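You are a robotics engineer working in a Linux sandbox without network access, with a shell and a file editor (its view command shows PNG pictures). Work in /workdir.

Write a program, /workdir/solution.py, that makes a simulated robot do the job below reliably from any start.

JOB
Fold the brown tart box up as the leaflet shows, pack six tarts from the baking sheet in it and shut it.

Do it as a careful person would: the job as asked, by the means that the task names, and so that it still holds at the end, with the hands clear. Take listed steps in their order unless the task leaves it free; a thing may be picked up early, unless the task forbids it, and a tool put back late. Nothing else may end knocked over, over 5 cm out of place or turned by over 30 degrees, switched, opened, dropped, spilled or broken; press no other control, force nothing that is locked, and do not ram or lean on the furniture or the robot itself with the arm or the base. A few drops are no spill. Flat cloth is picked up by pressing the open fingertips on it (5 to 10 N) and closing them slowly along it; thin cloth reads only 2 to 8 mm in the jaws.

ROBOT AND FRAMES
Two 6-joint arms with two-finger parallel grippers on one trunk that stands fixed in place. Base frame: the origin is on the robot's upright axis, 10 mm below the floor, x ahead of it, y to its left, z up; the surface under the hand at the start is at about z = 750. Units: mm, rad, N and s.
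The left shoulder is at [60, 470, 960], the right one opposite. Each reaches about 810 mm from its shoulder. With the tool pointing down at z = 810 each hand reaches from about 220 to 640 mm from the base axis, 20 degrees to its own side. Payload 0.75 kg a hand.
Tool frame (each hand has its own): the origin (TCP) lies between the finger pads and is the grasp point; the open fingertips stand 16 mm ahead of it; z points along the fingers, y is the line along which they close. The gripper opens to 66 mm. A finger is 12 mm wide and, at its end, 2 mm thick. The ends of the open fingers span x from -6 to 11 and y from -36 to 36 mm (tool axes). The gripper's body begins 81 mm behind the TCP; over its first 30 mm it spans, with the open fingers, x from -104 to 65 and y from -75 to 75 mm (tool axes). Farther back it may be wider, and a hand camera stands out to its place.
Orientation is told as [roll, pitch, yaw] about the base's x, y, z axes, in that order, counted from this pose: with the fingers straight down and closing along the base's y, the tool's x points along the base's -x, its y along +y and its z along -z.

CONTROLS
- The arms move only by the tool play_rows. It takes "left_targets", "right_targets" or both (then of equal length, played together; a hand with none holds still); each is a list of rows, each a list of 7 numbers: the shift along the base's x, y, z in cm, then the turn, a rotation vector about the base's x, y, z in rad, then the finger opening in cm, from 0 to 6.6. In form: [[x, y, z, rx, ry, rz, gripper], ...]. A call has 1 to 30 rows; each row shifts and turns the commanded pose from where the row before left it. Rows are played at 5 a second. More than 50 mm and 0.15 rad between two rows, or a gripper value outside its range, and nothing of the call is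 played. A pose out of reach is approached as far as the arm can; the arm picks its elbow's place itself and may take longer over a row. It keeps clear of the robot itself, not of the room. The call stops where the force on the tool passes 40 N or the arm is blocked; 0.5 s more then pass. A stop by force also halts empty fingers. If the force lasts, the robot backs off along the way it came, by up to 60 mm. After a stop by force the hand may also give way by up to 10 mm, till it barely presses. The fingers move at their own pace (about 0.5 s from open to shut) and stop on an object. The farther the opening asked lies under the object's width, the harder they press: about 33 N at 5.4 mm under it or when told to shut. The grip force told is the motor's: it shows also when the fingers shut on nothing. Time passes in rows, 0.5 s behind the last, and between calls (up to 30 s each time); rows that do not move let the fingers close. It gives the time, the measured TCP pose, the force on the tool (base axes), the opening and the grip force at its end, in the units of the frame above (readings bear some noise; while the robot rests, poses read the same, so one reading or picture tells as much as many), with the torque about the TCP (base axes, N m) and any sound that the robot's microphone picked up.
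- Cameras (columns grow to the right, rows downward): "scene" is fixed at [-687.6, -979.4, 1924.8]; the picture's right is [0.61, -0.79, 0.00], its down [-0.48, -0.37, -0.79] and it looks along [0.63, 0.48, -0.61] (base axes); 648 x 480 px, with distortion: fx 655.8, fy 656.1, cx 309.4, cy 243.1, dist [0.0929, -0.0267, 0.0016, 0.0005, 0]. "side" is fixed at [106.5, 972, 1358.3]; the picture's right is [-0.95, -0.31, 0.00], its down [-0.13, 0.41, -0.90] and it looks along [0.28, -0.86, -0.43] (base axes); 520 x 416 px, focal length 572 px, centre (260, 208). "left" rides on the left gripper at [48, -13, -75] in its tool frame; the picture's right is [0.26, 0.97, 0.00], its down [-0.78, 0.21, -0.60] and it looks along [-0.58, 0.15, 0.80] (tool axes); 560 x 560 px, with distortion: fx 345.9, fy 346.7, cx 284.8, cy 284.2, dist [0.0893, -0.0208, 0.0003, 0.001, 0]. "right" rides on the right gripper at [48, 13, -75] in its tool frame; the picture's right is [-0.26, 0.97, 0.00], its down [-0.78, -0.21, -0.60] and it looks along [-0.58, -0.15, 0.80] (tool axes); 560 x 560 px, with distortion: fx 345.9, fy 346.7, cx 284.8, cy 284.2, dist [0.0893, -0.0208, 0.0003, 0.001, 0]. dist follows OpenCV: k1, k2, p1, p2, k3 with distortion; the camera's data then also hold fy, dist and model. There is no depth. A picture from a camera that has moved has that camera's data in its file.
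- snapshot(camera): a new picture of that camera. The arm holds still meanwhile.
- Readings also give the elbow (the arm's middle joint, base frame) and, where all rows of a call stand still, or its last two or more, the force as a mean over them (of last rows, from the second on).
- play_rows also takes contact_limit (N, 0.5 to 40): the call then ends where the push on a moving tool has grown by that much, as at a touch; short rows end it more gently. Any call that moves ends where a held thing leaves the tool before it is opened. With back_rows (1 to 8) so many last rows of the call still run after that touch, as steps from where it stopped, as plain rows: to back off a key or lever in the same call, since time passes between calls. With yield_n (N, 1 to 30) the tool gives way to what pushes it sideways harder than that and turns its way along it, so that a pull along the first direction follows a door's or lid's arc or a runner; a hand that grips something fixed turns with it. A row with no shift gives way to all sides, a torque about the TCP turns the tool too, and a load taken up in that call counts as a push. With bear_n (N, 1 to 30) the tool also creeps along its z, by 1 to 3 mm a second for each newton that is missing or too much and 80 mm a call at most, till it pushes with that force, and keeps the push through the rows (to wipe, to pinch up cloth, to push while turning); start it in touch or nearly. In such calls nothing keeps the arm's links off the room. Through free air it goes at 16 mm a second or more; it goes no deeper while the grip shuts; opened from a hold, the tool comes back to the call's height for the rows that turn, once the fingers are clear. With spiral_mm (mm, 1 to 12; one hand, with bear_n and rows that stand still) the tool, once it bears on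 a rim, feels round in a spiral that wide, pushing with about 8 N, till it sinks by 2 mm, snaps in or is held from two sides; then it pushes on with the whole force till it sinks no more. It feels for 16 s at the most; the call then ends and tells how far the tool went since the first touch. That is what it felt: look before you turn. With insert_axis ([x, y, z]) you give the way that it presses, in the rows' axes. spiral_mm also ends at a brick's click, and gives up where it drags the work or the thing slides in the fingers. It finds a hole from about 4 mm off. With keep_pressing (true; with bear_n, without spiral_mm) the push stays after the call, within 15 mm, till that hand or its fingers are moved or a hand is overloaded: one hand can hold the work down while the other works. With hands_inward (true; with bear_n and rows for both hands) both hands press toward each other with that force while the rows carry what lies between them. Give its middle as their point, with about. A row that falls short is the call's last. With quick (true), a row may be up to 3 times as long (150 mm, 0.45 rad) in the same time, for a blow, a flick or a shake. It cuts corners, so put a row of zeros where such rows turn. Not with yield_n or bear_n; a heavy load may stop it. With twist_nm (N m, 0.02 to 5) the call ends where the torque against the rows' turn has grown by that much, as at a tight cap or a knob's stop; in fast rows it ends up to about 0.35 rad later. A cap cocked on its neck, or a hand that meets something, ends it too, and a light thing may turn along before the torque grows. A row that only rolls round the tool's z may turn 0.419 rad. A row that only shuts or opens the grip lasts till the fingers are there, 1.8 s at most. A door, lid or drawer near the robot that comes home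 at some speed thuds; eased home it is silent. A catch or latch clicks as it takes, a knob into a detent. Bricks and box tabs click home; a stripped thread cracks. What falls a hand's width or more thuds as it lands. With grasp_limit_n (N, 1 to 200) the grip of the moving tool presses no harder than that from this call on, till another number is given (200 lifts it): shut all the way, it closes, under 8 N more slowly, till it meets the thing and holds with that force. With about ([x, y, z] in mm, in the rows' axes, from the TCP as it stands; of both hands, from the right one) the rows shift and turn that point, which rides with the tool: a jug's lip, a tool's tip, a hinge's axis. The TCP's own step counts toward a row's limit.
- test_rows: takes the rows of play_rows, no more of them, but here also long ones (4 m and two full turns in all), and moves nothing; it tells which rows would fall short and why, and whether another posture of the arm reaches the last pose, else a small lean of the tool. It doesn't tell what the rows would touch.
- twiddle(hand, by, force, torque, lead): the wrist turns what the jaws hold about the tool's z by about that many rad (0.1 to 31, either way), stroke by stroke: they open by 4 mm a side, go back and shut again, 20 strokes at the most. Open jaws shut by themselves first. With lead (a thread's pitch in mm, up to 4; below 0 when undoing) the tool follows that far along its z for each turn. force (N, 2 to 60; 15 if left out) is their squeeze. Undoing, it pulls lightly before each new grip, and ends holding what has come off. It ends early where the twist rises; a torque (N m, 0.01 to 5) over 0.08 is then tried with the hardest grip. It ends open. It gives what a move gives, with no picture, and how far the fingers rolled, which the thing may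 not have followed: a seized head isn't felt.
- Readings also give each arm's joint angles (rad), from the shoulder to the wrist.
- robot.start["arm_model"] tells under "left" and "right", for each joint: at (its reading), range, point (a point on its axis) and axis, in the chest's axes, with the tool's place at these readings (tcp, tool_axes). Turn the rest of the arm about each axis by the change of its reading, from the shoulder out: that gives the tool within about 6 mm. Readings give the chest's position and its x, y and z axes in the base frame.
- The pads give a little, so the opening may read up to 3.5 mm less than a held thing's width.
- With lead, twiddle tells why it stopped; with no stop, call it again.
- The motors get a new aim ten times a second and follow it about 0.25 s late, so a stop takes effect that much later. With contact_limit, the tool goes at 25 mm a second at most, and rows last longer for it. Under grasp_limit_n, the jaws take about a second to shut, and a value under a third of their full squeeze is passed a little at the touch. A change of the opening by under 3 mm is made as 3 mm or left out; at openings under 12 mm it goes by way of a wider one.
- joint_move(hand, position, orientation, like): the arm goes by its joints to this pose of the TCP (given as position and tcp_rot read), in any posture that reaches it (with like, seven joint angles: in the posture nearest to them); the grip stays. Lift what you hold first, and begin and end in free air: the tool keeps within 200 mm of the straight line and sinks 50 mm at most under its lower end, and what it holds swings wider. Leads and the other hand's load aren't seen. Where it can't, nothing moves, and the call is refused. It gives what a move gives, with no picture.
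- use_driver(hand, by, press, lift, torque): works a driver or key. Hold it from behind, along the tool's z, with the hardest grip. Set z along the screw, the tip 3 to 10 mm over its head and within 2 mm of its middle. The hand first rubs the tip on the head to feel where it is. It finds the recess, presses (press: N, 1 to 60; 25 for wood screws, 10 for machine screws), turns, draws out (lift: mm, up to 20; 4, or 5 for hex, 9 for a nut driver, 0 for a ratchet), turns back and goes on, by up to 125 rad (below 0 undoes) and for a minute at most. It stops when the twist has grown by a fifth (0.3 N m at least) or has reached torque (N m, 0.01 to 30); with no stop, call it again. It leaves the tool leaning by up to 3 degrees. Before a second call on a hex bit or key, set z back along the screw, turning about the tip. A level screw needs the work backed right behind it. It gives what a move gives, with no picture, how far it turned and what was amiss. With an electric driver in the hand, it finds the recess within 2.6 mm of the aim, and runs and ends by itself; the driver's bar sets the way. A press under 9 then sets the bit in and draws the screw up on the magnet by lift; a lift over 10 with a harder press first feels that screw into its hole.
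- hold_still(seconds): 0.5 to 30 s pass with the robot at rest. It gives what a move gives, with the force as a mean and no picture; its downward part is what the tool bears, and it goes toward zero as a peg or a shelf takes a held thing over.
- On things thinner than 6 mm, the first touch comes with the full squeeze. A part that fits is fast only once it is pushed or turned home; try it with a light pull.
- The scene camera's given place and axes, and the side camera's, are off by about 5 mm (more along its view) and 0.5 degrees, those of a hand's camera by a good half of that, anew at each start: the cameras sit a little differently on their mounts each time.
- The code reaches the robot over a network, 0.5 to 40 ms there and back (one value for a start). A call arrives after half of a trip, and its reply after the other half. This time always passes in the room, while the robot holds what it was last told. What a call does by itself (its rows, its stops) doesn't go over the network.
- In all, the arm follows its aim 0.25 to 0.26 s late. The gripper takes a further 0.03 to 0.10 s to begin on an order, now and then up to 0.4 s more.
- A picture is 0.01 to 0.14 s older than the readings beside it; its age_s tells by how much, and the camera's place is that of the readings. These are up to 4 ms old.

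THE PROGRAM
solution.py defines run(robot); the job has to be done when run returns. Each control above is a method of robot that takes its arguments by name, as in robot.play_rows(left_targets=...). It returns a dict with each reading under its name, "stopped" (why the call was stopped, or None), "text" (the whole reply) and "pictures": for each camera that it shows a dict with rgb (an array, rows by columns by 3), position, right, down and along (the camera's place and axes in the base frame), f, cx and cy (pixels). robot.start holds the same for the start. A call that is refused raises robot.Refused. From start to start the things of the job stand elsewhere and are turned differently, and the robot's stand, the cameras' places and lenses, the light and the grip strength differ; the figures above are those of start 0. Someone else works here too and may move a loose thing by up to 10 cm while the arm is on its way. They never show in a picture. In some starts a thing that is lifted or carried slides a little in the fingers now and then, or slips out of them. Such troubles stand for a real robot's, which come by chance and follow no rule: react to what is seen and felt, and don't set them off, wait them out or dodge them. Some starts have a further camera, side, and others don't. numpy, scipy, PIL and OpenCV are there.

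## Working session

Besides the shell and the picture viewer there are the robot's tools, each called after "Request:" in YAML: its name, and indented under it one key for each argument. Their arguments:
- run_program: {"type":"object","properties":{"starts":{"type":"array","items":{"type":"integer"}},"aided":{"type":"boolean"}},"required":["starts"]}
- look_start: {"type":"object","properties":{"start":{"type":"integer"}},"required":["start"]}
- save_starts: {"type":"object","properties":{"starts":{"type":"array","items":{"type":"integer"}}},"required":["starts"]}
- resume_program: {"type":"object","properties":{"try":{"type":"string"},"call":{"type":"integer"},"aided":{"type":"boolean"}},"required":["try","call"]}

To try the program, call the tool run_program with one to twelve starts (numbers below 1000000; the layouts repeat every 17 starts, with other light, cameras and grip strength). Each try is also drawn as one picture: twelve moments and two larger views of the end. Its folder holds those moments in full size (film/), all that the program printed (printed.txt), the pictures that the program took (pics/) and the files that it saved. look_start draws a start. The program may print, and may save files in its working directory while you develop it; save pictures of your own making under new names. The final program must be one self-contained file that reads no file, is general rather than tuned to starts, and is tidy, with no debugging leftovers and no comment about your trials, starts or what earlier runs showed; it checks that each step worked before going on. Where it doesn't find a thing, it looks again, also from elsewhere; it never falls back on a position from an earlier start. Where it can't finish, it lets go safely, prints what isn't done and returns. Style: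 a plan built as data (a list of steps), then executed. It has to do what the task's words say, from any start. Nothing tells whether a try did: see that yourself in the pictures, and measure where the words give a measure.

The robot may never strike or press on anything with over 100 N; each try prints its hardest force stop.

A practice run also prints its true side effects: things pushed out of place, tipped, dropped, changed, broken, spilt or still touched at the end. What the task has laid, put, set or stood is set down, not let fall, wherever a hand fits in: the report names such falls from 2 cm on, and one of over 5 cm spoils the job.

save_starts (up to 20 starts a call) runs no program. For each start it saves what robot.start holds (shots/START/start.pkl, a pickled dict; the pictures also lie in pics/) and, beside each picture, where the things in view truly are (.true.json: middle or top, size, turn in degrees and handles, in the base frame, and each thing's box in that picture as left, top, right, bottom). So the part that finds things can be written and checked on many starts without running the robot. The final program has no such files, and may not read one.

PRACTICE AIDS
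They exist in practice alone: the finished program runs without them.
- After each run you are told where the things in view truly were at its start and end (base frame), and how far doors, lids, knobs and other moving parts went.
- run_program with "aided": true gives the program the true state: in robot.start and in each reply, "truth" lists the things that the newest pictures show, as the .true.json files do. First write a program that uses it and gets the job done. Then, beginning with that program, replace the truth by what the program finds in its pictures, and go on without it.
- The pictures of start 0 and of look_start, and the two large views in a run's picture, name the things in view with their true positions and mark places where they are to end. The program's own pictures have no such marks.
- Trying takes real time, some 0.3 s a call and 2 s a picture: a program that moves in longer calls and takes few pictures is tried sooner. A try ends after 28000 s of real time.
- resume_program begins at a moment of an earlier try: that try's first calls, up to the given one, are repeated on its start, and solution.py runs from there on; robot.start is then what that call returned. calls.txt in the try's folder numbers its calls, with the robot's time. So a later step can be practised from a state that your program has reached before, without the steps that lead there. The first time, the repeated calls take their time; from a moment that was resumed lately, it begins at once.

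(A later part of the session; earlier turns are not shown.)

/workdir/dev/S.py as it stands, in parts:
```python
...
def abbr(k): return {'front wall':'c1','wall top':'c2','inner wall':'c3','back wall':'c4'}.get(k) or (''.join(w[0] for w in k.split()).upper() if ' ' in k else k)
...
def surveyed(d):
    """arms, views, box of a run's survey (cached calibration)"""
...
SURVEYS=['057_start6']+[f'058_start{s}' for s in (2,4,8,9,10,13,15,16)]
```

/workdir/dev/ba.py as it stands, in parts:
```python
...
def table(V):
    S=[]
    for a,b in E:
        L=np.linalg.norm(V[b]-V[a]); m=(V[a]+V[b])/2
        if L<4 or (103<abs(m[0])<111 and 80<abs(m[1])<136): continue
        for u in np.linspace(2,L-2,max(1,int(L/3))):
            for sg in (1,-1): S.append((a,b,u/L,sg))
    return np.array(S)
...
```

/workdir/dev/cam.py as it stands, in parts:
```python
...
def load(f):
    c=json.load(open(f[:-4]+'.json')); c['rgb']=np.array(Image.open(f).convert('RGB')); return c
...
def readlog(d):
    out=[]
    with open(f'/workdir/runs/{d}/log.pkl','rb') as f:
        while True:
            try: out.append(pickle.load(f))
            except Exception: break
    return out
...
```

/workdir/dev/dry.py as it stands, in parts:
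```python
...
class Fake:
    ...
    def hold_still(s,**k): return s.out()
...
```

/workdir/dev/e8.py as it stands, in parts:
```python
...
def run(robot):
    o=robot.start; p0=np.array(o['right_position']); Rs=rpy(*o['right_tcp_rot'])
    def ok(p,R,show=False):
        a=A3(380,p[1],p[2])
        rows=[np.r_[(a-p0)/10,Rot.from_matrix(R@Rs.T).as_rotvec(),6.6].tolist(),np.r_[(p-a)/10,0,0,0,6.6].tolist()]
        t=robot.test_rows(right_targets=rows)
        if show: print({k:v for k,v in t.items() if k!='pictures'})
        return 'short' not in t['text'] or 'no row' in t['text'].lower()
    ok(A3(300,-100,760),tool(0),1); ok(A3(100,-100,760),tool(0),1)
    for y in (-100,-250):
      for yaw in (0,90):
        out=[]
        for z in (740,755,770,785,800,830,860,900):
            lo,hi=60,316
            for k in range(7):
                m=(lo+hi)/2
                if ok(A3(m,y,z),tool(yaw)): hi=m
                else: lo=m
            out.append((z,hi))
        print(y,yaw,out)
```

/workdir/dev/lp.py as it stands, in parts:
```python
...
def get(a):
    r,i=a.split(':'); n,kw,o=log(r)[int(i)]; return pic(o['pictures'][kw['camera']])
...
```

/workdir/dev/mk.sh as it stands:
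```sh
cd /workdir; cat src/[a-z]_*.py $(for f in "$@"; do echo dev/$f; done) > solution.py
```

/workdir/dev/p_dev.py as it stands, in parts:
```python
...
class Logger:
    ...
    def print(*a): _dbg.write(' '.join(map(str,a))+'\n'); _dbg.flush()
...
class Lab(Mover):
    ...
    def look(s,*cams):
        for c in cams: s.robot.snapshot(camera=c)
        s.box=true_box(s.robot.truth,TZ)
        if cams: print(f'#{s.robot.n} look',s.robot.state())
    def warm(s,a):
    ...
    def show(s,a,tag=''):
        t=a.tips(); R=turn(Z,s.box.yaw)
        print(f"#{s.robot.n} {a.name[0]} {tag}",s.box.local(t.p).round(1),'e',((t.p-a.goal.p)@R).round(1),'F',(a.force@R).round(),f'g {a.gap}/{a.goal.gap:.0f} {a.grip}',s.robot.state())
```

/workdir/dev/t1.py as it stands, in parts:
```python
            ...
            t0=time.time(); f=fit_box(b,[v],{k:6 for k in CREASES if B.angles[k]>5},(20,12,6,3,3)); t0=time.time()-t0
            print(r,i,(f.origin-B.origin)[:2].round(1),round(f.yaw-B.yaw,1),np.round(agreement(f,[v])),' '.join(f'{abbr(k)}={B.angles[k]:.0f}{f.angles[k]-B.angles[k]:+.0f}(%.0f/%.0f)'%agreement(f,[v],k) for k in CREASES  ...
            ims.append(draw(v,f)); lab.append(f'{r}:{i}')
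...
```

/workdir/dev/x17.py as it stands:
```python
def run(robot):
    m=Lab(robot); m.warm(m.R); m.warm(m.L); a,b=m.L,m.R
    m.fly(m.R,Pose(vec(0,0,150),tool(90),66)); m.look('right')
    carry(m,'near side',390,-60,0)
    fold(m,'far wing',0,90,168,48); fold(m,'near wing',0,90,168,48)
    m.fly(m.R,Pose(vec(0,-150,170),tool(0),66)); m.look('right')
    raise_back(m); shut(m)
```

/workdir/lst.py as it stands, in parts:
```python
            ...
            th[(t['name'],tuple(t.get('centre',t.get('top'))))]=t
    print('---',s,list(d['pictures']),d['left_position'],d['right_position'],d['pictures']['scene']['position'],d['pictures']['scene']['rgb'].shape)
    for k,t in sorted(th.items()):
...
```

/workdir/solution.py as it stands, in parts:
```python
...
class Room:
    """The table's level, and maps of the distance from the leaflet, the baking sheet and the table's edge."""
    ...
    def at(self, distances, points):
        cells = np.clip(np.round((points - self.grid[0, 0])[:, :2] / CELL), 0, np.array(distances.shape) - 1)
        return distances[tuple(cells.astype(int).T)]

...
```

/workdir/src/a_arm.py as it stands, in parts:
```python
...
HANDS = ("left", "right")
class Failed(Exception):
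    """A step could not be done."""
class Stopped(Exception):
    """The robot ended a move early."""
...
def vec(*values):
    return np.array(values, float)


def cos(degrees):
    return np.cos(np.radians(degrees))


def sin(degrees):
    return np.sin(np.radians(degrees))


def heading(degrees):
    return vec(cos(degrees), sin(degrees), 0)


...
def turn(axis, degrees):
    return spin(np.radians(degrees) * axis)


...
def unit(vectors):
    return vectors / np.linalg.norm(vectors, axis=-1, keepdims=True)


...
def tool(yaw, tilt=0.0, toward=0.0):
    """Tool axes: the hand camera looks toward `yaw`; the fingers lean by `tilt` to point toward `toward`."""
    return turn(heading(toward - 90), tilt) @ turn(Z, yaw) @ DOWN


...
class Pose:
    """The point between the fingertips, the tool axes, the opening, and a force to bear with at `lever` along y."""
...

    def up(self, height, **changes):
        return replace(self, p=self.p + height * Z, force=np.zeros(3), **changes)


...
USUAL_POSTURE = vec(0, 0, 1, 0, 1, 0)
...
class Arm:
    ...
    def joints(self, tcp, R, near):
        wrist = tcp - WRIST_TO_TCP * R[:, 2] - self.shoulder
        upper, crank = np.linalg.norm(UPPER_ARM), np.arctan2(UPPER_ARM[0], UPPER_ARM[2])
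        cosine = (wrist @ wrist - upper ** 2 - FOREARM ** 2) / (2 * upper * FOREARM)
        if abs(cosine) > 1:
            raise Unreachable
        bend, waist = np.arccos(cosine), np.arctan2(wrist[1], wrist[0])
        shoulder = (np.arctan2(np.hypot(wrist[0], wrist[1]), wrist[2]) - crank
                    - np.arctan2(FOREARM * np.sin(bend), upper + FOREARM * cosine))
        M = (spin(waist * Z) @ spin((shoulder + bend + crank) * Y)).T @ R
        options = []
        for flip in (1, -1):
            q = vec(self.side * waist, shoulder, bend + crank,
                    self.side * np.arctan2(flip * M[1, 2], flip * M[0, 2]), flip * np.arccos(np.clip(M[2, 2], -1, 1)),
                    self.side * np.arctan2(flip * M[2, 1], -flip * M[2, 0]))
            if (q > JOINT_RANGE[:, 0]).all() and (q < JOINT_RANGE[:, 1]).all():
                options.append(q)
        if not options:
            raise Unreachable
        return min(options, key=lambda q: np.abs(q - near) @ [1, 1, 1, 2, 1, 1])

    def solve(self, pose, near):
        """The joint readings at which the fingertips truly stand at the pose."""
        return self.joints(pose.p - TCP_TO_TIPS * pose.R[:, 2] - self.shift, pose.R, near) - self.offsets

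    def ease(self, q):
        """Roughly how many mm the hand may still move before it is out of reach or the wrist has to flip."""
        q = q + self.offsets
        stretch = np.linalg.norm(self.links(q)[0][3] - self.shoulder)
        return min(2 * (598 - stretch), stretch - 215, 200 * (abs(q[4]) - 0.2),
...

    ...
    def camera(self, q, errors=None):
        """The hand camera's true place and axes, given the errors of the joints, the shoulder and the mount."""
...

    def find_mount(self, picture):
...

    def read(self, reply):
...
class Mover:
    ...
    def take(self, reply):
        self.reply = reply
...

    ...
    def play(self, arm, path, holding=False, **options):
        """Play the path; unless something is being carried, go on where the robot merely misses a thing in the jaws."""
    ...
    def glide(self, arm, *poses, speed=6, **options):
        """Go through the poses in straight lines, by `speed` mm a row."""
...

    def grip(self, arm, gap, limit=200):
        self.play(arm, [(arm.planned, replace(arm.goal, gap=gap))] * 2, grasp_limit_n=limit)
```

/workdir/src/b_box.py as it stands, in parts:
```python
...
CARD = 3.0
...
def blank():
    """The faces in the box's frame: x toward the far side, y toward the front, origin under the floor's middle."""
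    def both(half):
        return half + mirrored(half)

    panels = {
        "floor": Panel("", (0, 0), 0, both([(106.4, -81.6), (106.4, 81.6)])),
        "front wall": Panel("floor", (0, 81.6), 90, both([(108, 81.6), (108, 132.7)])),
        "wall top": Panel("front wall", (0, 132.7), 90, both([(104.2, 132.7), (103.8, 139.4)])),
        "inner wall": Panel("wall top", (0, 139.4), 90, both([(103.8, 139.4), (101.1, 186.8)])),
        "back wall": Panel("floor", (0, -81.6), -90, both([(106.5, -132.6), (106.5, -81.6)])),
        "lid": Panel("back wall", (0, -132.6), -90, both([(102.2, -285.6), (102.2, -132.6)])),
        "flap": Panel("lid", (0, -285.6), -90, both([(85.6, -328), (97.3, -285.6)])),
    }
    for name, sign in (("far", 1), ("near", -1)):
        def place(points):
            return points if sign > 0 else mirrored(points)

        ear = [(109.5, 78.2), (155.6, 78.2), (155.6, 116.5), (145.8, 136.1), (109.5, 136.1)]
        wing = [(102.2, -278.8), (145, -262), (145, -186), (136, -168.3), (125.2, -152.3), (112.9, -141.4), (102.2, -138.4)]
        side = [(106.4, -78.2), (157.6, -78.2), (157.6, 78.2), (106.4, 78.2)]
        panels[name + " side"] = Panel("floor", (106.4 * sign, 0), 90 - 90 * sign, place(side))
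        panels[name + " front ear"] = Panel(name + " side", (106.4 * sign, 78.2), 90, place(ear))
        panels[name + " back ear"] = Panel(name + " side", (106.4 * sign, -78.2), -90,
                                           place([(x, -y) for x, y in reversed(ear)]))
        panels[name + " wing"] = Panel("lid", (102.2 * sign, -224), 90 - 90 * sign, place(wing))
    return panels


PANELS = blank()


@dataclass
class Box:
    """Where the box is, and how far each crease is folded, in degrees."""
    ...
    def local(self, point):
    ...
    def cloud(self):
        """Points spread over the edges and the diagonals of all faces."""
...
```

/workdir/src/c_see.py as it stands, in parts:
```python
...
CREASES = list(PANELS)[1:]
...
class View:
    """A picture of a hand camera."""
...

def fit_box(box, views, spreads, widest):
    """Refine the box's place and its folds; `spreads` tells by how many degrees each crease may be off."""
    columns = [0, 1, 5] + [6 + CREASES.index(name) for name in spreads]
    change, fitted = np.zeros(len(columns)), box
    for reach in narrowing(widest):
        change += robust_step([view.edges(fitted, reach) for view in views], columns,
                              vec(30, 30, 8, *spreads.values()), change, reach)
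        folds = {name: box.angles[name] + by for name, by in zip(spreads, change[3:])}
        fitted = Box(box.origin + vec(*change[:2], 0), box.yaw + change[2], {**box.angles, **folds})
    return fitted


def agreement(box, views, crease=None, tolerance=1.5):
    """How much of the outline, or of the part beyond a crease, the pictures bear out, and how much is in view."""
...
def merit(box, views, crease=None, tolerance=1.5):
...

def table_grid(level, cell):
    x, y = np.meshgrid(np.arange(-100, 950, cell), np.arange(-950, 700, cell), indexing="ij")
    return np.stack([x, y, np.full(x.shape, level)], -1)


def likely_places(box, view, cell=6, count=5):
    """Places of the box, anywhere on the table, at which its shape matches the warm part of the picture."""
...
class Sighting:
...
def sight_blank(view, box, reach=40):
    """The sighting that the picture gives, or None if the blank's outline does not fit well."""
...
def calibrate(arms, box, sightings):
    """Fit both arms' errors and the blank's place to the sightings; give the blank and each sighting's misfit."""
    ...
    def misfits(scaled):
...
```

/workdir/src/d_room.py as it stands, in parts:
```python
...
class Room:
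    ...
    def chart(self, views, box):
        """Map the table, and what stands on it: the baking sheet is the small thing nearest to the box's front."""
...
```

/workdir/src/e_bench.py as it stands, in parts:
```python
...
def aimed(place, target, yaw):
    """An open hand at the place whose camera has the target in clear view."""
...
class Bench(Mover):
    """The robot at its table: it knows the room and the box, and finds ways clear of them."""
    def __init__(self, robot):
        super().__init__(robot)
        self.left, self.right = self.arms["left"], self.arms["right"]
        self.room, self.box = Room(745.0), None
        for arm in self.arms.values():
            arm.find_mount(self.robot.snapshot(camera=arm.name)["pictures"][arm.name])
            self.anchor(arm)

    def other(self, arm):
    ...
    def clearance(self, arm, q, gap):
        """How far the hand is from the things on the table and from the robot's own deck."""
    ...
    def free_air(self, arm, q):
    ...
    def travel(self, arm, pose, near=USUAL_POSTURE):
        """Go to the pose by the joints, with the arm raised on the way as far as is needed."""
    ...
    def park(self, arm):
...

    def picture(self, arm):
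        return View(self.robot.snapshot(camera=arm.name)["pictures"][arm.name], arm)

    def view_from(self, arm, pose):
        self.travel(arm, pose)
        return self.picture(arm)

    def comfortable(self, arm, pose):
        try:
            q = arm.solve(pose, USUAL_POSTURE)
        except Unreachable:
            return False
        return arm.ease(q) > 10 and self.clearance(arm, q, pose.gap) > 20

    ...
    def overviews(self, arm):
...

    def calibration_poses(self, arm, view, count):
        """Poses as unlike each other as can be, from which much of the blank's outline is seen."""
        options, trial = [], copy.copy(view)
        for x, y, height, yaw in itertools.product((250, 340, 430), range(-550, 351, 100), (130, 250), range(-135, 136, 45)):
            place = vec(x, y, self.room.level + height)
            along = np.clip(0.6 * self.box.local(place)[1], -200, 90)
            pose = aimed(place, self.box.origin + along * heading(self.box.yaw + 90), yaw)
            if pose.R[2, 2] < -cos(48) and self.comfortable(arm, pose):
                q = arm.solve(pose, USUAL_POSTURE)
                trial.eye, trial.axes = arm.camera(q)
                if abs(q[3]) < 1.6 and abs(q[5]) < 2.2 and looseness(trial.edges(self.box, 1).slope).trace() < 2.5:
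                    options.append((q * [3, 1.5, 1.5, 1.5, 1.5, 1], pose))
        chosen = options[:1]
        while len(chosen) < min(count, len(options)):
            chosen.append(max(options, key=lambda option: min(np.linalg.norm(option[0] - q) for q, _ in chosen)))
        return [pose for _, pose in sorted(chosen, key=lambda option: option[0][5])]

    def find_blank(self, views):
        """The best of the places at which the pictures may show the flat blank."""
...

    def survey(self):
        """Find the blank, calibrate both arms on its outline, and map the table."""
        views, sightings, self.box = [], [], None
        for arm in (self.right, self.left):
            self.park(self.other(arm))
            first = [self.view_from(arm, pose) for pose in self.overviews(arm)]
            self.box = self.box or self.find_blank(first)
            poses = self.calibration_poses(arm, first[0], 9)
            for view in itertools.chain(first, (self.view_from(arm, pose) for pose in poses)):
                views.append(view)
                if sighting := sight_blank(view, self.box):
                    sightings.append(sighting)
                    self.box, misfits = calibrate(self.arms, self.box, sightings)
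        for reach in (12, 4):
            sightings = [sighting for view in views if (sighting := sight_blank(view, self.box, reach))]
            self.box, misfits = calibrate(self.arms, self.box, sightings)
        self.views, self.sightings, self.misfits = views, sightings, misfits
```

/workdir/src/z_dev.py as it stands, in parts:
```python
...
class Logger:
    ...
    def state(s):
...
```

```bash
cd /workdir; cat > src/f_folds.py <<'EOF'


# ---------------------------------------------------------------- how the hands fold card

TOE_IN, START_TILT, MOST_TILT, SLIDING = 5.5, -3.0, 45.0, 60.0
PRESS, SETTING_TIME = 20.0, 3.0
FRONT, WALL, WALL_TOP, INNER_WALL, LID = 81.6, 51.1, 6.7, 47.4, 153.0


@dataclass
class Move:
    """A hand goes through poses in the box's frame by `speed` mm a row, or finds its own way if that is 0.
    It then waits for `dwell` s; with `glance`, the folds as they are by then, it checks the box's place."""
    hand: str
    poses: list
    speed: float = 0
    squeeze: float = 200
    dwell: float = 0
    glance: dict = None


def jaws(hand, pose, gap, squeeze=200, dwell=0):
    return Move(hand, [replace(pose, gap=gap)] * 2, 40, squeeze, dwell)


def by_finger(tip, R, gap, other, press=0.0):
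    """The pose with one fingertip bearing at `tip`, and the other one off it in the direction `other`."""
    half = np.sign(R[:, 1] @ other) * gap / 2
    return Pose(tip + half * R[:, 1], R, gap, -press * Z, -half)


def rising(outward, angle):
    return cos(angle) * heading(outward) + sin(angle) * Z


def chain(x, outward, *links):
    """The end of a chain of (fold, length) links that begins at the floor's front or back crease."""
    folds, lengths = zip(*links)
    return vec(x, FRONT * sin(outward), CARD / 2) + lengths @ np.array([rising(outward, a) for a in np.cumsum(folds)])


class Stroke:
    """One finger bears on the card inside a crease; the other takes the face's edge up and over as the hand leans in.
    With `knee` (its length, its fold now, the most that the face bends against it) a short face lies between them."""

    def __init__(self, crease, outward, length, start, inside, knee=(0, 0, 0)):
        self.crease, self.outward, self.length, self.start, self.knee = vec(*crease, 0), outward, length, start, knee
        self.inside = 0
        out, self.height = np.maximum(self.edge(start, 0), (-length, 0))
        self.under = min(0.148 * self.height + 3.5, 0.5 * self.height)
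        self.outside = max(out + 5 - self.under, 9)
        self.inside = min(inside, 65.5 - self.outside)

    def foot(self, angle, tilt):
        """The face's inner edge from the bearing fingertip: outward, and up."""
        length, fold, bend = self.knee
        fold = max(fold, angle - bend)
        return self.inside + length * cos(fold), length * sin(fold) - CARD / 2 - 2 * sin(max(tilt, 0))

    def edge(self, angle, tilt):
        """The face's outer edge from the bearing fingertip: across the jaws, and up along the fingers."""
        out, high = self.foot(angle, tilt)
        out += self.length * cos(angle) + CARD / 2 * sin(angle)
        high += self.length * sin(angle) - CARD / 2 * cos(angle)
        return out * cos(tilt) + high * sin(tilt), high * cos(tilt) - out * sin(tilt)

    def gap(self, angle, tilt):
        if angle < 90 + tilt - TOE_IN:
            across, along = self.edge(angle, tilt)
            return across - along * sin(TOE_IN)
        out, high = self.foot(angle, tilt)
        return (CARD / 2 + out * sin(angle) - high * cos(angle)) / sin(angle - tilt)

    def pose(self, tilt, gap, press=0.0, squeeze=0.0, leaning=1.0):
        out = heading(self.outward)
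        tip = self.crease - self.inside * out + (CARD - 0.3 + 2 * sin(max(tilt, 0))) * Z
        pose = by_finger(tip, tool((self.outward + 90) % 180, tilt, self.outward), gap, out)
        return replace(pose, gap=gap - squeeze, force=-press * (Z + 0.15 * (leaning > 0) * out), lever=leaning * pose.lever)

    def following(self, pairs, press=PRESS):
        return [self.pose(tilt, self.gap(angle, tilt), press) for angle, tilt in pairs]

    def lifting(self):
        """Pairs of fold angle and tilt at which the edge stays put on the pad."""
        held, pairs = self.edge(self.start, START_TILT)[1], [(self.start, START_TILT)]
        while pairs[-1][0] - pairs[-1][1] < SLIDING:
            angle = pairs[-1][0] + 6
            tilt = min(np.arange(START_TILT, 60, 0.25), key=lambda t: abs(self.edge(angle, t)[1] - held))
            if tilt > MOST_TILT:
                break
            pairs.append((angle, tilt))
        return pairs

    def closing(self, first, leaning, goal):
        """The pairs that follow once the edge can slide on the pad; at last the fingertip pushes the face."""
        pairs, radius = [], self.length - 19
        if first - leaning < SLIDING or first >= goal:
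            return pairs
        for angle in np.linspace(first, goal, int((goal - first) / 6) + 2)[1:]:
            upright = max(angle, 90)
            tilt = np.degrees(np.arctan2(radius * sin(upright) - CARD / 2 * (1 + cos(upright)) + 2,
                                         self.inside + radius * cos(upright)))
            tilt = leaning + min(1, (angle - first) / min(30, goal - first)) * (min(tilt, MOST_TILT) - leaning)
            across, along = self.edge(angle, tilt)
            if across + along * sin(TOE_IN) < 2:
                break
            pairs.append((angle, tilt))
        return pairs

    def descent(self, overhang=0.0):
        gap = self.inside + self.outside
        down = self.pose(START_TILT, gap, leaning=0)
        wide = down.moved((self.under + overhang - (66 - gap) / 2 * (self.start > 45)) * heading(self.outward),
                          gap=66 if self.start > 45 else gap)
        return [Move("right", [wide.up(max(75, self.height + 45))], glance={}),
                Move("right", [wide.up(max(7, self.height / 2))], 10),
                Move("right", [down.up(2), down, replace(down, force=-6 * Z)], 3)]

    def pinching(self, pairs):
        """A face that lies low is pinched edgewise, lightly, so that it comes up with the leaning hand."""
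        slack, squeeze = (9, 9) if self.start < 12 else (6, 7)
        self.inside, self.crease = self.inside - 2, self.crease - heading(self.outward)
        gap = self.gap(self.start, START_TILT)
        leaning = [self.pose(tilt, gap, PRESS, slack, share)
                   for tilt, share in ((-2.8, 0.5), (-2.6, 0.7), (-2.3, 0.9), (-1.5, 1), (0, 1))]
        lifting = [self.pose(tilt, self.gap(angle, tilt), PRESS - tilt / 12, slack * np.clip((SLIDING - angle + tilt) / 25, 0, 1))
                   for angle, tilt in pairs[1:]]
        return [Move("right", [self.pose(START_TILT, gap, 6, leaning=0)] * 2 + [self.pose(-2.9, gap, PRESS, leaning=0.3)], 4, 9),
                Move("right", leaning + lifting, 15, squeeze)]

    def pushing(self, pairs):
        return [Move("right", [self.pose(START_TILT, self.inside + self.outside, PRESS)], 4),
                Move("right", self.following(pairs), 7)]

    def release(self, pairs):
        """Hold the fold till it has set, then let it spring back without dragging on it."""
        last, tilt = pairs[-1]
        back = [self.pose(tilt, min(66, self.gap(last, tilt) + 12), 8)]
        if last > 145:
            back = self.following([pair for pair in pairs[::-2] if 110 < pair[0] < last - 5], 8)
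        tilt = max(tilt, 30)
        return [Move("right", [], 1, dwell=SETTING_TIME),
                Move("right", back + [self.pose(tilt / 2, 66, 5), self.pose(0.4 * tilt, 66).up(10), self.pose(0, 66).up(75)], 12)]

    def moves(self, goal, overhang=0.0):
        moves = self.descent(overhang)
        pairs = self.lifting()
        if self.start < 45:
            moves += self.pinching(pairs)
            rest = self.closing(*pairs[-1], goal)
            moves.append(Move("right", self.following(rest), 7))
        else:
            rest = self.closing(*pairs[-1], goal)
            moves += self.pushing(pairs[1:] + rest)
        return moves + self.release(pairs + rest)


def fold_face(angles, name, goal, inside):
    panel = PANELS[name]
    return Stroke(panel.crease, panel.outward, panel.length, max(angles[name], 0), inside).moves(goal)


def break_crease(angles, name, goal, inside):
    """Of the two creases that bound the wall top, the one next to the bearing finger gives."""
    edge = chain(0, 90, (0, WALL), (angles["wall top"], WALL_TOP), (angles["inner wall"], INNER_WALL))
    start = np.degrees(np.arctan2(edge[2] - CARD / 2, edge[1] - PANELS[name].crease[1]))
    return Stroke(PANELS[name].crease, 90, FRONT + WALL + WALL_TOP + INNER_WALL - PANELS[name].crease[1],
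                  max(start, 0), inside).moves(goal)


def curl(angles, bend, upright, goal, inside):
    """Draw the inner wall over the front wall, so that both creases of the wall top give."""
    stroke = Stroke(PANELS["wall top"].crease, 90, INNER_WALL, angles["wall top"] + angles["inner wall"], inside,
                    (WALL_TOP, angles["wall top"], bend))
    pairs = stroke.lifting()
    first, leaning = pairs[-1]
    upright = max(first + 1, upright)
    pairs += [(angle, np.interp(angle, (first, upright, goal), (leaning, max(leaning, min(upright - 84.5, 24)), 47)))
              for angle in np.linspace(first, goal, int((goal - first) / 6) + 2)[1:]]
    return stroke.descent() + stroke.pushing(pairs) + stroke.release(pairs)


def front_stroke(angles, x=0):
    return Stroke((x, FRONT), 90, WALL + CARD / 2 + WALL_TOP * cos(angles["wall top"]), max(angles["front wall"], 0), 26)


def raise_front(angles):
    overhang = INNER_WALL * cos(angles["front wall"] + angles["wall top"] + angles["inner wall"])
    return front_stroke(angles).moves(80, max(0, overhang))


def fold_ear(angles, name):
    """One finger bears on the floor like the leg of a compass; the other sweeps the ear round."""
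    hinge = vec(*PANELS[name].crease, 0)
    side, end = np.sign(hinge[:2])

    def pose(sweep, gap, press=PRESS - 1):
        toward = end * (90 + side * sweep)
        return by_finger(hinge + vec(-20 * side, -39 * end, CARD), tool(side * end * sweep, 6, toward), gap, heading(toward), press)

    path = np.array([(-65, 66), (-18, 66), (0, 58), (14, 44), (30, 30), (46, 18), (62, 6)])
    down, free = pose(*path[0], 0), pose(0, 58, 5)
    return [Move("right", [down.up(110)], glance={}), Move("right", [down.up(6)], 10), Move("right", [down, pose(*path[0])], 3),
            Move("right", [pose(*step) for a, b in zip(path, path[1:]) for step in np.linspace(a, b, 4)[1:]], 9, dwell=SETTING_TIME),
            Move("right", [pose(46, 20), pose(30, 33), pose(14, 47), free, free.up(6), free.up(90)], 14)]


def side_grip(name):
    return Pose(vec(*PANELS[name].crease, CARD / 2) + 22 * rising(PANELS[name].outward, 91), tool(90, 1, PANELS[name].outward), 45)


def straighten(angles, name, shift=None):
    """Hold a side upright by its faces, and with `shift` carry the box along the table by it."""
    here = side_grip(name)
    there = shift.place(here) if shift else here
    return [Move("right", [here.up(60)], glance={}), Move("right", [here.up(35), here], 8), jaws("right", here, 0, 20),
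            Move("right", [replace(there, gap=0)], 10, 20, dwell=1), jaws("right", there, 45), Move("right", [there.up(60)], 15)]


def drag(angles, y, shift):
    """Slide the flat blank with the open fingertips."""
    here = Pose(vec(0, y, CARD), tool(20), 66, -12 * Z)
    there = here.moved(shift.origin + 10 * unit(shift.origin))
    return [Move("right", [here.up(70)], glance={}), Move("right", [here.up(3)], 12), Move("right", [here.up(0), here], 4),
            Move("right", [there], 8), Move("right", [there.up(0), there.up(70)], 12)]


def capping(x, y, z, gap, tilt=45, press=0):
    return by_finger(vec(x, y, z), tool(0, tilt, -90), gap, Y, press)


def straddling(folds, depth, tilt=0, gap=None):
    """One fingertip on the inner wall, `depth` mm from its crease; the other finger outside the front wall."""
    tip = chain(62, 90, *zip((*folds, -90), (WALL, WALL_TOP, depth, CARD / 2)))
    width = FRONT + CARD / 2 - tip[1]
    gap = gap or width + max(0, sin(tilt - TOE_IN)) * (50 - tip[2] - sin(tilt) * width / 2)
    return by_finger(tip, tool(0, tilt, 90) @ turn(Y, 10), gap, Y)


def roll_over(angles):
    """The right hand stands the front wall up, the left keeps it there, the right curls the inner wall into its slots."""
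    stroke = front_stroke(angles, 12)
    standing = stroke.moves(88)[:-2]
    last = [pose for move in standing for pose in move.poses][-1]
    opened = by_finger(last.p + last.lever * last.R[:, 1], last.R, 66, Y, 5)
    cap, above = capping(-78, 56, 48, 48), straddling((84, 85, 28), 26, gap=50)
    curling = [straddling(*step) for step in (((88, 90, 45), 30, 4), ((90, 92, 55), 37, 10), ((90, 95, 63), 42, 12),
                                              ((90, 88, 76), 42, 12), ((90, 80, 91), 42, 11), ((90, 70, 110), 42, 9))]
    return [Move("left", [capping(-98, 200, 190, 60)]), *standing,
            Move("left", [capping(-78, 56, 115, 60), capping(-78, 56, 75, 60)], 12), Move("left", [cap.up(10), cap], 4),
            Move("right", [replace(last, force=-5 * Z)], 6),
            Move("right", [opened, opened.up(3), opened.up(3).back(70), opened.up(70).back(90)], 10),
            Move("right", [above.up(70)], 25, glance={"front wall": 85, "wall top": 76, "inner wall": 30}),
            Move("right", [above.up(5), straddling((84, 88, 38), 26, gap=32)], 6),
            Move("left", [cap.moved(way, gap=66) for way in (vec(0, 0, 15), vec(-25, 60, 40), vec(-50, 160, 90))], 12),
            *[Move("right", [pose], 4) for pose in curling],
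            *[jaws("right", curling[-1], 0, dwell=2), Move("right", [replace(curling[-1], gap=17)], 6)] * 2,
            Move("right", [*curling[-2::-1], above.up(5)], 6), Move("right", [above.up(15, gap=66), above.up(90, gap=66)], 12)]


def held_by_front(moves):
    grip = Pose(vec(-50, FRONT - CARD, 18), tool(0), 40)
    return [Move("left", [grip.up(90)], glance={}), Move("left", [grip], 10), jaws("left", grip, 0), *moves,
            jaws("left", grip, 40), Move("left", [grip.up(70)], 15)]


def iron_ear(angles, name):
    """Push a back ear nearly flat against its side, so that it stays clear of the back wall."""
    side = np.sign(PANELS[name].crease[0])

    def behind(fold, room=0):
        normal = vec(side * cos(fold), -sin(fold), 0)
        return Pose(vec(*PANELS[name].crease, 34) + 4.5 * Y + 28 * vec(-side * sin(fold), -cos(fold), 0)
                    + (CARD / 2 + room + np.abs(normal) @ [11, 9, 0]) * normal, tool(0, 16, 90), 0)

    start = behind(min(angles[name], 80), 8)
    return held_by_front([
        Move("right", [start.up(80)]),
        Move("right", [start.up(30), start, *map(behind, range(80, 171, 10))], 8, dwell=SETTING_TIME),
        Move("right", [*map(behind, range(160, 89, -20)), behind(85, 4), behind(85, 4).up(90)], 14)])


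def on_lid(x, back, lid, along, depth=-CARD / 2):
    return chain(x, -90, (back, WALL), (lid, along), (90, depth))


def raise_back(angles):
    """Take the far wing by its faces and turn the back wall up with it."""
    def wing(fold, gap=0):
        return Pose(on_lid(PANELS["far wing"].crease[0], fold, 0, 70, 22), tool(90, fold - 40, -90), gap)

    start = max(angles["back wall"], 0)
    first, last = wing(start, 40), wing(36, 36)
    return held_by_front([
        Move("right", [first.back(60).up(40)], glance={}), Move("right", [first.back(60), first], 10), jaws("right", first, 0, 12),
        Move("right", [wing(fold) for fold in np.linspace(start, 70, 8)], 8, 12, SETTING_TIME),
        Move("right", [wing(60), wing(50), wing(36)], 8, 12), jaws("right", last, 36),
        Move("right", [last.back(70), last.back(70).up(50)], 12)])


def shut_lid(angles):
    """The right hand pushes the lid over; the left tucks the flap in and presses the lid home."""
    def pusher(back, lid, along=125):
        steep = max(back + lid, 81)
        return Pose(on_lid(55, back, lid, LID) - (LID - along) * rising(-90, steep)
                    + (2.5 if steep < 150 else 1.5) * rising(-90, steep - 90), tool(0, 30, 90), 0)

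    def tucker(ajar, flap, along=28, room=0):
        top = on_lid(-50, 90, 90 - ajar, 126)
        span = chain(-50, -90, (90, WALL), (90 - ajar, LID), (flap, along), (-90, CARD / 2 + room)) - top
        return capping(*top, np.linalg.norm(span), np.degrees(np.arctan2(-span[2], span[1])))

    def presser(ajar, gap, tilt, press=0):
        return capping(*on_lid(-50, 90, 90 - ajar, 126), gap, tilt, press)

    back, lid, flap = angles["back wall"], angles["lid"], min(angles["flap"], 70)
    if lid < 20:
        way = ((22, 0), (35, 0), (45, 0), (55, 0), (65, 3), (78, 5), (88, 8), (89, 20), (89, 32), (89, 42), (90, 52), (90, 59))
    else:
        way = ((back - 6, lid - 5, 14), (60, 48, 14), (75, 48, 14), (91, 50, 14), (91, 56, 30), (91, 59, 70), (90, 60, 115))
    pushing = [pusher(*step) for step in way]
    stop, backing = Pose(vec(-45, 76, 56), tool(0, 45, -90), 0), Pose(vec(-50, -85, 14), tool(0, 35, 90), 0)
    behind, over, home = pushing[0].moved(-25 * Y), tucker(21, flap, room=6), presser(0, 60, 2)
    return [Move("left", [stop.up(60, gap=66)], glance={}), Move("left", [stop.up(25), stop.up(3), replace(stop, force=-12 * Z)], 6),
            Move("right", [behind.up(130)]), Move("right", [behind, pushing[0]], 10),
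            *[Move("right", pushing[k:k + 4], 8) for k in range(1, len(pushing), 4)],
            Move("left", [stop.moved(vec(0, 8, 6)), stop.moved(vec(0, 90, 40), gap=66)], 12),
            Move("right", [pusher(90, 69, 110)], 6), Move("left", [], 1, glance={"back wall": 90, "lid": 69}),
            Move("left", [over.moved(vec(0, 80, 40)), over.up(25), over], 10), Move("left", [tucker(20, flap + 5)], 6),
            Move("right", [pusher(90, 69, 110).up(20)], 6),
            Move("right", [replace(backing, p=vec(40, -100, 100)), backing.moved(-12 * Y), backing], 10),
            Move("left", [tucker(21, 75), tucker(22, 90), tucker(22, 103), tucker(20, 116)], 4),
            Move("left", [tucker(11, 116, 24)], 4),
            Move("left", [presser(10, 34, 25), presser(10, 38, 8), presser(8, 50, 2)], 4),
            Move("left", [presser(4, 60, 2), home, presser(-1, 60, 2, 3)], 4, dwell=SETTING_TIME),
            Move("right", [backing.moved(-15 * Y), backing.moved(vec(0, -60, 120), gap=66)], 12),
            Move("left", [home.up(8), home.moved(vec(0, 60, 100))], 8)]
EOF
python3 - <<'EOF'
import re
p='/workdir/src/a_arm.py'; s=open(p).read()
s=s.replace('''    def up(self, height, **changes):
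        return replace(self, p=self.p + height * Z, force=np.zeros(3), **changes)
''','''    def moved(self, way, **changes):
        return replace(self, p=self.p + way, **changes)

    def up(self, height, **changes):
        return self.moved(height * Z, force=np.zeros(3), **changes)

    def back(self, distance):
        return self.moved(-distance * self.R[:, 2])
''')
s=s.replace('''

    def grip(self, arm, gap, limit=200):
        self.play(arm, [(arm.planned, replace(arm.goal, gap=gap))] * 2, grasp_limit_n=limit)
''','\n')
open(p,'w').write(s)
p='/workdir/src/e_bench.py'; s=open(p).read()
a=s.index('    def survey(self):')
s=s[:a]+'''    def survey(self):
        """Find the blank, calibrate both arms on its outline, and map the table."""
        views, sightings, self.box = [], [], None
        for arm in (self.right, self.left):
            self.park(self.other(arm))
            first = list(self.views_from(arm, self.overviews(arm)))
            self.box = self.box or self.find_blank(first)
            for view in itertools.chain(first, self.views_from(arm, self.calibration_poses(arm, 9))):
                views.append(view)
                if sighting := sight_blank(view, self.box):
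                    sightings.append(sighting)
                    self.box, _ = calibrate(self.arms, self.box, sightings)
        for reach in (12, 4):
            sightings = [sighting for view in views if (sighting := sight_blank(view, self.box, reach))]
            self.box, misfits = calibrate(self.arms, self.box, sightings)
        dbg('survey', self.box.origin, round(self.box.yaw, 1), [sum(s.view.arm is a for s in sightings) for a in (self.right, self.left)], np.sort(misfits)[-4:])  # DEV
        if min(sum(each.view.arm is arm for each in sightings) for arm in self.arms.values()) < 6 or misfits.max() > 15:
            raise Failed("the pictures of the flat box do not agree")
        for view in views:
            view.eye, view.axes = view.arm.camera(view.q)
        room = Room(self.box.origin[2])
        room.chart(views, self.box)
        self.room = room
'''
s=s.replace('''    def view_from(self, arm, pose):
        self.travel(arm, pose)
        return self.picture(arm)
''','''    def views_from(self, arm, poses):
        for pose in poses:
            try:
                self.travel(arm, pose)
                yield self.picture(arm)
            except Stopped:
                self.back_off()

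    def foreseen(self, arm, pose):
        """The edges of the box that the camera would have in view from the pose."""
        view = copy.copy(self.first_views[arm.name])
        view.eye, view.axes = arm.camera(arm.solve(pose, USUAL_POSTURE))
        return view.edges(self.box, 1)
''')
s=s.replace('''    def calibration_poses(self, arm, view, count):''','''    def calibration_poses(self, arm, count):''')
s=s.replace('options, trial = [], copy.copy(view)','options = []').replace('                trial.eye, trial.axes = arm.camera(q)\n','').replace('trial.edges(self.box, 1).slope','self.foreseen(arm, pose).slope')
s=s.replace('''        self.room, self.box = Room(745.0), None
        for arm in self.arms.values():
            arm.find_mount(self.robot.snapshot(camera=arm.name)["pictures"][arm.name])
''','''        self.room, self.box, self.first_views = Room(745.0), None, {}
        for arm in self.arms.values():
            picture = self.robot.snapshot(camera=arm.name)["pictures"][arm.name]
            arm.find_mount(picture)
            self.first_views[arm.name] = View(picture, arm)
''')
s=s.replace('''    def picture(self, arm):''','''    def back_off(self):
        """Let go, and lift both hands clear of whatever they are at."""
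        for _, arm in itertools.product(range(4), (self.right, self.left)):
            here = arm.tips()
            if here.p[2] < self.room.level + 170:
                eased = here.up(4, gap=min(arm.gap + 8, 66))
                clear = eased.back(45).up(15)
                with contextlib.suppress(Stopped, Unreachable):
                    self.glide(arm, eased, clear, clear.up(max(self.room.level + 190 - clear.p[2], 0)), speed=10, grasp_limit_n=200)

    def picture(self, arm):''')
s=s.replace('return arm.ease(q) > 10 and self.clearance(arm, q, pose.gap) > 20','return arm.ease(q) > 10 and self.free_air(arm, q) > 20')
open(p,'w').write(s)
p='/workdir/src/a_arm.py'; s=open(p).read(); open(p,'w').write('import contextlib\n'+s)
EOF
cat > src/g_work.py <<'EOF'


# ---------------------------------------------------------------- working on the box

ROOMY, TIGHT = 25.0, -4.0


class Folder(Bench):
    """Keeps track of the box, puts it where the hands can work on it, and does the moves."""

    def vantage_points(self, arm, creases):
        """The two poses from which the camera tells most about the box's place and about these creases."""
        columns = [0, 1, 5] + [6 + CREASES.index(name) for name in creases]
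        corners = self.box.corners()
        target = np.mean([corners[name].mean(0) for name in ("floor", *creases)], 0)
        options = []
        for x, y, yaw in itertools.product((-130, 0, 130), (-150, 0, 150), (-45, 0, 45, 90, 135)):
            pose = aimed(vec(target[0] + x, target[1] + y, self.room.level + 230), target, yaw)
            if self.comfortable(arm, pose):
                edges = self.foreseen(arm, pose)
                slope = edges.slope[:, columns] * edges.trust[:, None]
                options.append((slope.T @ slope + 0.2 * np.eye(len(columns)), pose))
        pairs = sorted(itertools.combinations(options, 2), key=lambda pair: np.linalg.inv(pair[0][0] + pair[1][0]).diagonal()
                       @ np.r_[10, 10, 50, np.ones(len(creases))])
        return [pose for _, pose in pairs[0]] if pairs else self.overviews(arm)

    def look(self, *creases):
        """Measure where the box is and how it is folded; search the table for it if it is not where it was."""
        self.park(self.left)
        for _ in range(3):
            views = list(self.views_from(self.right, self.vantage_points(self.right, creases)))
            box = measure_box(self.box, views, creases)
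            good, total = agreement(box, views)
            self.report(box, views, creases)  # DEV
            if good > max(0.5 * total, 40):
                self.box = box
                return
            views += self.views_from(self.right, self.overviews(self.right))
            places = [fit_box(place, views, {}, 30) for view in views for place in likely_places(self.box, view, count=2)]
            self.box = max(places, key=lambda place: merit(place, views), default=self.box)
        raise Failed("the box is not to be seen")

    def glance(self, arm, folds):
        """Whether the hand's camera still shows the box where it is thought to be; take up a small shift."""
        view, expected = self.picture(arm), replace(self.box, angles={**self.box.angles, **folds})
        box = fit_box(expected, [view], {name: 3 for name in CREASES if expected.angles[name] > 5}, 12, 2)
        good, total = agreement(box, [view], tolerance=2.5)
        dbg('  glance', self.box.local(box.origin)[:2], round(box.yaw - self.box.yaw, 1), f'{good:.0f}/{total:.0f}', self.off(box))  # DEV
        if good > max(0.5 * total, 30):
            self.box = replace(box, angles=self.box.angles)
        return good > 0.3 * total - 3

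    def footing(self, box, outline):
        """How far the box may shift before it meets another thing or hangs over the table's edge."""
        R = turn(Z, box.yaw)
        points, bearing = box.origin + outline @ R.T, box.origin + BEARING_POINTS @ R.T
        return min(self.room.clearance(points) - 5, self.room.at(self.room.from_edge, bearing).min())

    def margin(self, moves, box, hopeless=-1000):
        """By how many mm the moves stay within the arms' easy reach and clear of the room, with the box there."""
        least, postures = ROOMY, {}
        for move in moves:
            arm = self.arms[move.hand]
            for pose in map(box.place, move.poses[:-1][::3] + move.poses[-1:]):
                before = postures[arm] if move.speed else USUAL_POSTURE
                try:
                    postures[arm] = q = arm.solve(pose, before)
                except Unreachable:
                    return -1000
                least = min(least, arm.ease(q), self.clearance(arm, q, pose.gap))
                if move.speed and (q[4] * before[4] < 0 or np.abs(q - before).max() > 2.5):
                    return -1000
                if pose.force[2] < -10:
                    tips = pose.p + np.outer((-0.5, 0.5), pose.gap * pose.R[:, 1])
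                    least = min(least, self.room.at(self.room.from_edge, tips).min() - 3,
                                (np.hypot(*(pose.p - arm.shoulder)[:2]) - 265) / 2)
                if least <= hopeless:
                    return least
        return least

    def ways_to(self, place):
        """The ways in which the box can be brought to the place: by a side once one stands, else by sliding it."""
        angles, shift = self.box.angles, Box(self.box.local(place.origin), place.yaw - self.box.yaw)
        sides = [name for name in ("far side", "near side") if angles[name] > 65]
        return [straighten(angles, name, shift) for name in sides] or [drag(angles, y, shift) for y in (-60, -20)]

    def better_place(self, moves, outline, present):
        """The moves that bring the box to the best place for these moves, if that is better than where it is."""
        standing = max(self.box.angles["far side"], self.box.angles["near side"]) > 65
        best, best_place, best_way = present + 3, self.box, None
        passable = min(self.footing(self.box, outline), 0) - 1
        for xs, ys, yaws in ((range(240, 501, 20), range(-420, 61, 30), range(-30, 31, 10)), [(-1, 0, 1)] * 3):
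            centre, size = (vec(*best_place.origin[:2], best_place.yaw), vec(8, 12, 4)) if len(xs) == 3 else (0, 1)
            places = [Box(vec(x, y, self.room.level), yaw if standing else self.box.yaw)
                      for x, y, yaw in centre + size * np.array(list(itertools.product(xs, ys, yaws if standing else [0])))]
            for cost, place in sorted(((self.bother(place), place) for place in places), key=lambda pair: pair[0]):
                score = self.footing(place, outline) - cost
                if score > best and (score := min(score, self.margin(moves, place, best + cost) - cost)) > best:
                    between = [Box(self.box.origin + t * (place.origin - self.box.origin),
                                   self.box.yaw + t * (place.yaw - self.box.yaw)) for t in np.arange(0.1, 1, 0.2)]
                    room, way = max(((self.margin(way, self.box), way) for way in self.ways_to(place)), key=lambda pair: pair[0])
                    if room > TIGHT and min(self.footing(box, outline) for box in between) > passable:
                        best, best_place, best_way = score, place, way
        dbg('  place', round(present), '->', round(best), best_place.origin[:2], round(best_place.yaw), bool(best_way)); self.aimed_at = best_place  # DEV
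        return best_way

    def bother(self, place):
        return 0.1 * abs(place.yaw) + 0.01 * np.linalg.norm(place.origin - self.box.origin)

    def prepare(self, recipe, creases=()):
        """Bring the box where the recipe's moves can be done, and give these moves."""
        for left in (3, 2, 1, 0):
            moves, outline = recipe(self.box.angles), Box(np.zeros(3), 0, self.box.angles).cloud()
            room = self.margin(moves, self.box)
            present = min(room, self.footing(self.box, outline))
            way = left and present < 8 and self.better_place(moves, outline, present - self.bother(self.box))
            if not way:
                break
            self.perform(way)
            self.look(*creases)
        if room < TIGHT:
            raise Failed("there is no room for the hands")
        return moves

    def perform(self, moves):
        """Do the moves; back off if the box is not where it was seen, or if a hand is stopped or held up."""
        try:
            for number, move in enumerate(moves):
                arm, poses = self.arms[move.hand], [self.box.place(pose) for pose in move.poses]
                if not move.speed:
                    if number == 0:
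                        self.park(self.other(arm))
                    self.travel(arm, *poses)
                elif poses:
                    self.glide(arm, *poses, speed=move.speed, grasp_limit_n=move.squeeze)
                self.show(arm, number, move)  # DEV
                if move.speed and np.linalg.norm(arm.tips().p - arm.goal.p) > 22:
                    raise Stopped("the hand is held up")
                if move.dwell:
                    self.take(self.robot.hold_still(seconds=move.dwell))
                if move.glance is not None and not self.glance(arm, move.glance) and not move.glance and not self.doubted:
                    self.doubted = True
                    raise Stopped("the box has moved")
            self.doubted = False
        except (Stopped, Unreachable) as why:
            dbg('  !! back off:', repr(why))  # DEV
            self.back_off()

    def fold(self, recipe, creases, wanted, enough, tries):
        """Repeat the recipe till the creases together are folded as far as is wanted, or at last far enough."""
        def folded():
            return sum(self.box.angles[name] for name in creases)

        for attempt in range(tries + 3):
            if folded() >= (wanted if attempt < tries else enough):
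                return
            self.perform(self.prepare(recipe, creases))
            self.look(*creases)
        if folded() < enough:
            raise Failed("the fold does not hold")
EOF
python3 - <<'EOF'
p='/workdir/src/c_see.py'; s=open(p).read()
s=s.replace('def fit_box(box, views, spreads, widest):','def fit_box(box, views, spreads, widest, drift=30):').replace('vec(30, 30, 8, *spreads.values())','vec(drift, drift, drift / 3, *spreads.values())')
s=s.replace('''def table_grid(level, cell):''','''def measure_box(box, views, changed):
    """Fit the box to the pictures, trying all angles for the changed creases and for any that do not fit."""
    def refitted(widest):
        return fit_box(box, views, {name: 5 for name in CREASES if box.angles[name] > 5 or name in changed}, widest)

    def scanned(name):
        trials = [replace(box, angles={**box.angles, name: angle}) for angle in (box.angles[name], *range(0, 116, 3))]
        return max(trials, key=lambda trial: merit(trial, views, tolerance=2) + 3 * (trial is trials[0]))

    box = replace(refitted(30), angles=box.angles)
    for name in changed:
        box = scanned(name)
    box = refitted(7)
    for name in CREASES:
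        good, total = agreement(box, views, name)
        if good < 0.4 * total - 3:
            box = scanned(name)
    return refitted(4)


def table_grid(level, cell):''')
open(p,'w').write(s)
p='/workdir/src/b_box.py'; s=open(p).read()
s=s.replace('PANELS = blank()\n','PANELS = blank()\nBEARING_POINTS = np.array([(x * side, y, 0) for x, y in ((100, 75), (100, -75), (30, -210)) for side in (-1, 1)])\n')
open(p,'w').write(s)
p='/workdir/src/g_work.py'; s=open(p).read()
s=s.replace('''and does the moves."""
''','''and does the moves."""

    doubted = False
''')
open(p,'w').write(s)
EOF
cat > src/i_plan.py <<'EOF'


# ---------------------------------------------------------------- the plan

@dataclass
class Step:
    name: str
    action: callable
    details: tuple = ()


def folding(name, creases, recipe, *details, wanted, enough, tries):
    """A step that repeats a recipe till the creases, together, stay folded by so many degrees."""
    return Step(name, Folder.fold, (lambda angles: recipe(angles, *details), creases, wanted, enough, tries))


SIDES, WINGS, HOOD = ("far side", "near side"), ("far wing", "near wing"), ("wall top", "inner wall")
EARS = ("far front ear", "near front ear", "far back ear", "near back ear")

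PLAN = [
    Step("find the flat box", Bench.survey),
    *[folding(f"fold the {side} up", [side], fold_face, side, 174, 57, wanted=78, enough=72, tries=5) for side in SIDES],
    *[folding(f"fold the {ear} in", [ear], fold_ear, ear, wanted=74, enough=66, tries=2) for ear in EARS],
    folding("break the wall top's crease", HOOD, break_crease, "wall top", 80, 8, wanted=17, enough=12, tries=2),
    folding("break the inner wall's crease", HOOD, break_crease, "inner wall", 70, 3, wanted=33, enough=26, tries=2),
    folding("bend the inner wall up", HOOD, curl, 72, 80, 134, 20, wanted=58, enough=52, tries=2),
    folding("bend the inner wall over", HOOD, curl, 85, 128, 178, 46, wanted=95, enough=88, tries=2),
    folding("fold the front wall up", ["front wall"], raise_front, wanted=32, enough=28, tries=3),
    *[folding(f"set the {side} upright", [side], straighten, side, wanted=89, enough=70, tries=1) for side in SIDES[::-1]],
    folding("roll the inner wall over the ears", ["front wall", *HOOD], roll_over, wanted=252, enough=252, tries=3),
    *[folding(f"fold the {wing} up", [wing], fold_face, wing, 168, 48, wanted=88, enough=82, tries=6) for wing in WINGS],
    folding("fold the flap up", ["flap"], fold_face, "flap", 100, 26, wanted=48, enough=42, tries=4),
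    *[folding(f"press the {ear} in", [ear], iron_ear, ear, wanted=88, enough=82, tries=2) for ear in EARS[2:]],
    folding("fold the back wall up", ["back wall"], raise_back, wanted=28, enough=22, tries=2),
    folding("shut the lid", ["back wall", "lid"], shut_lid, wanted=174, enough=172, tries=3),
]
EOF
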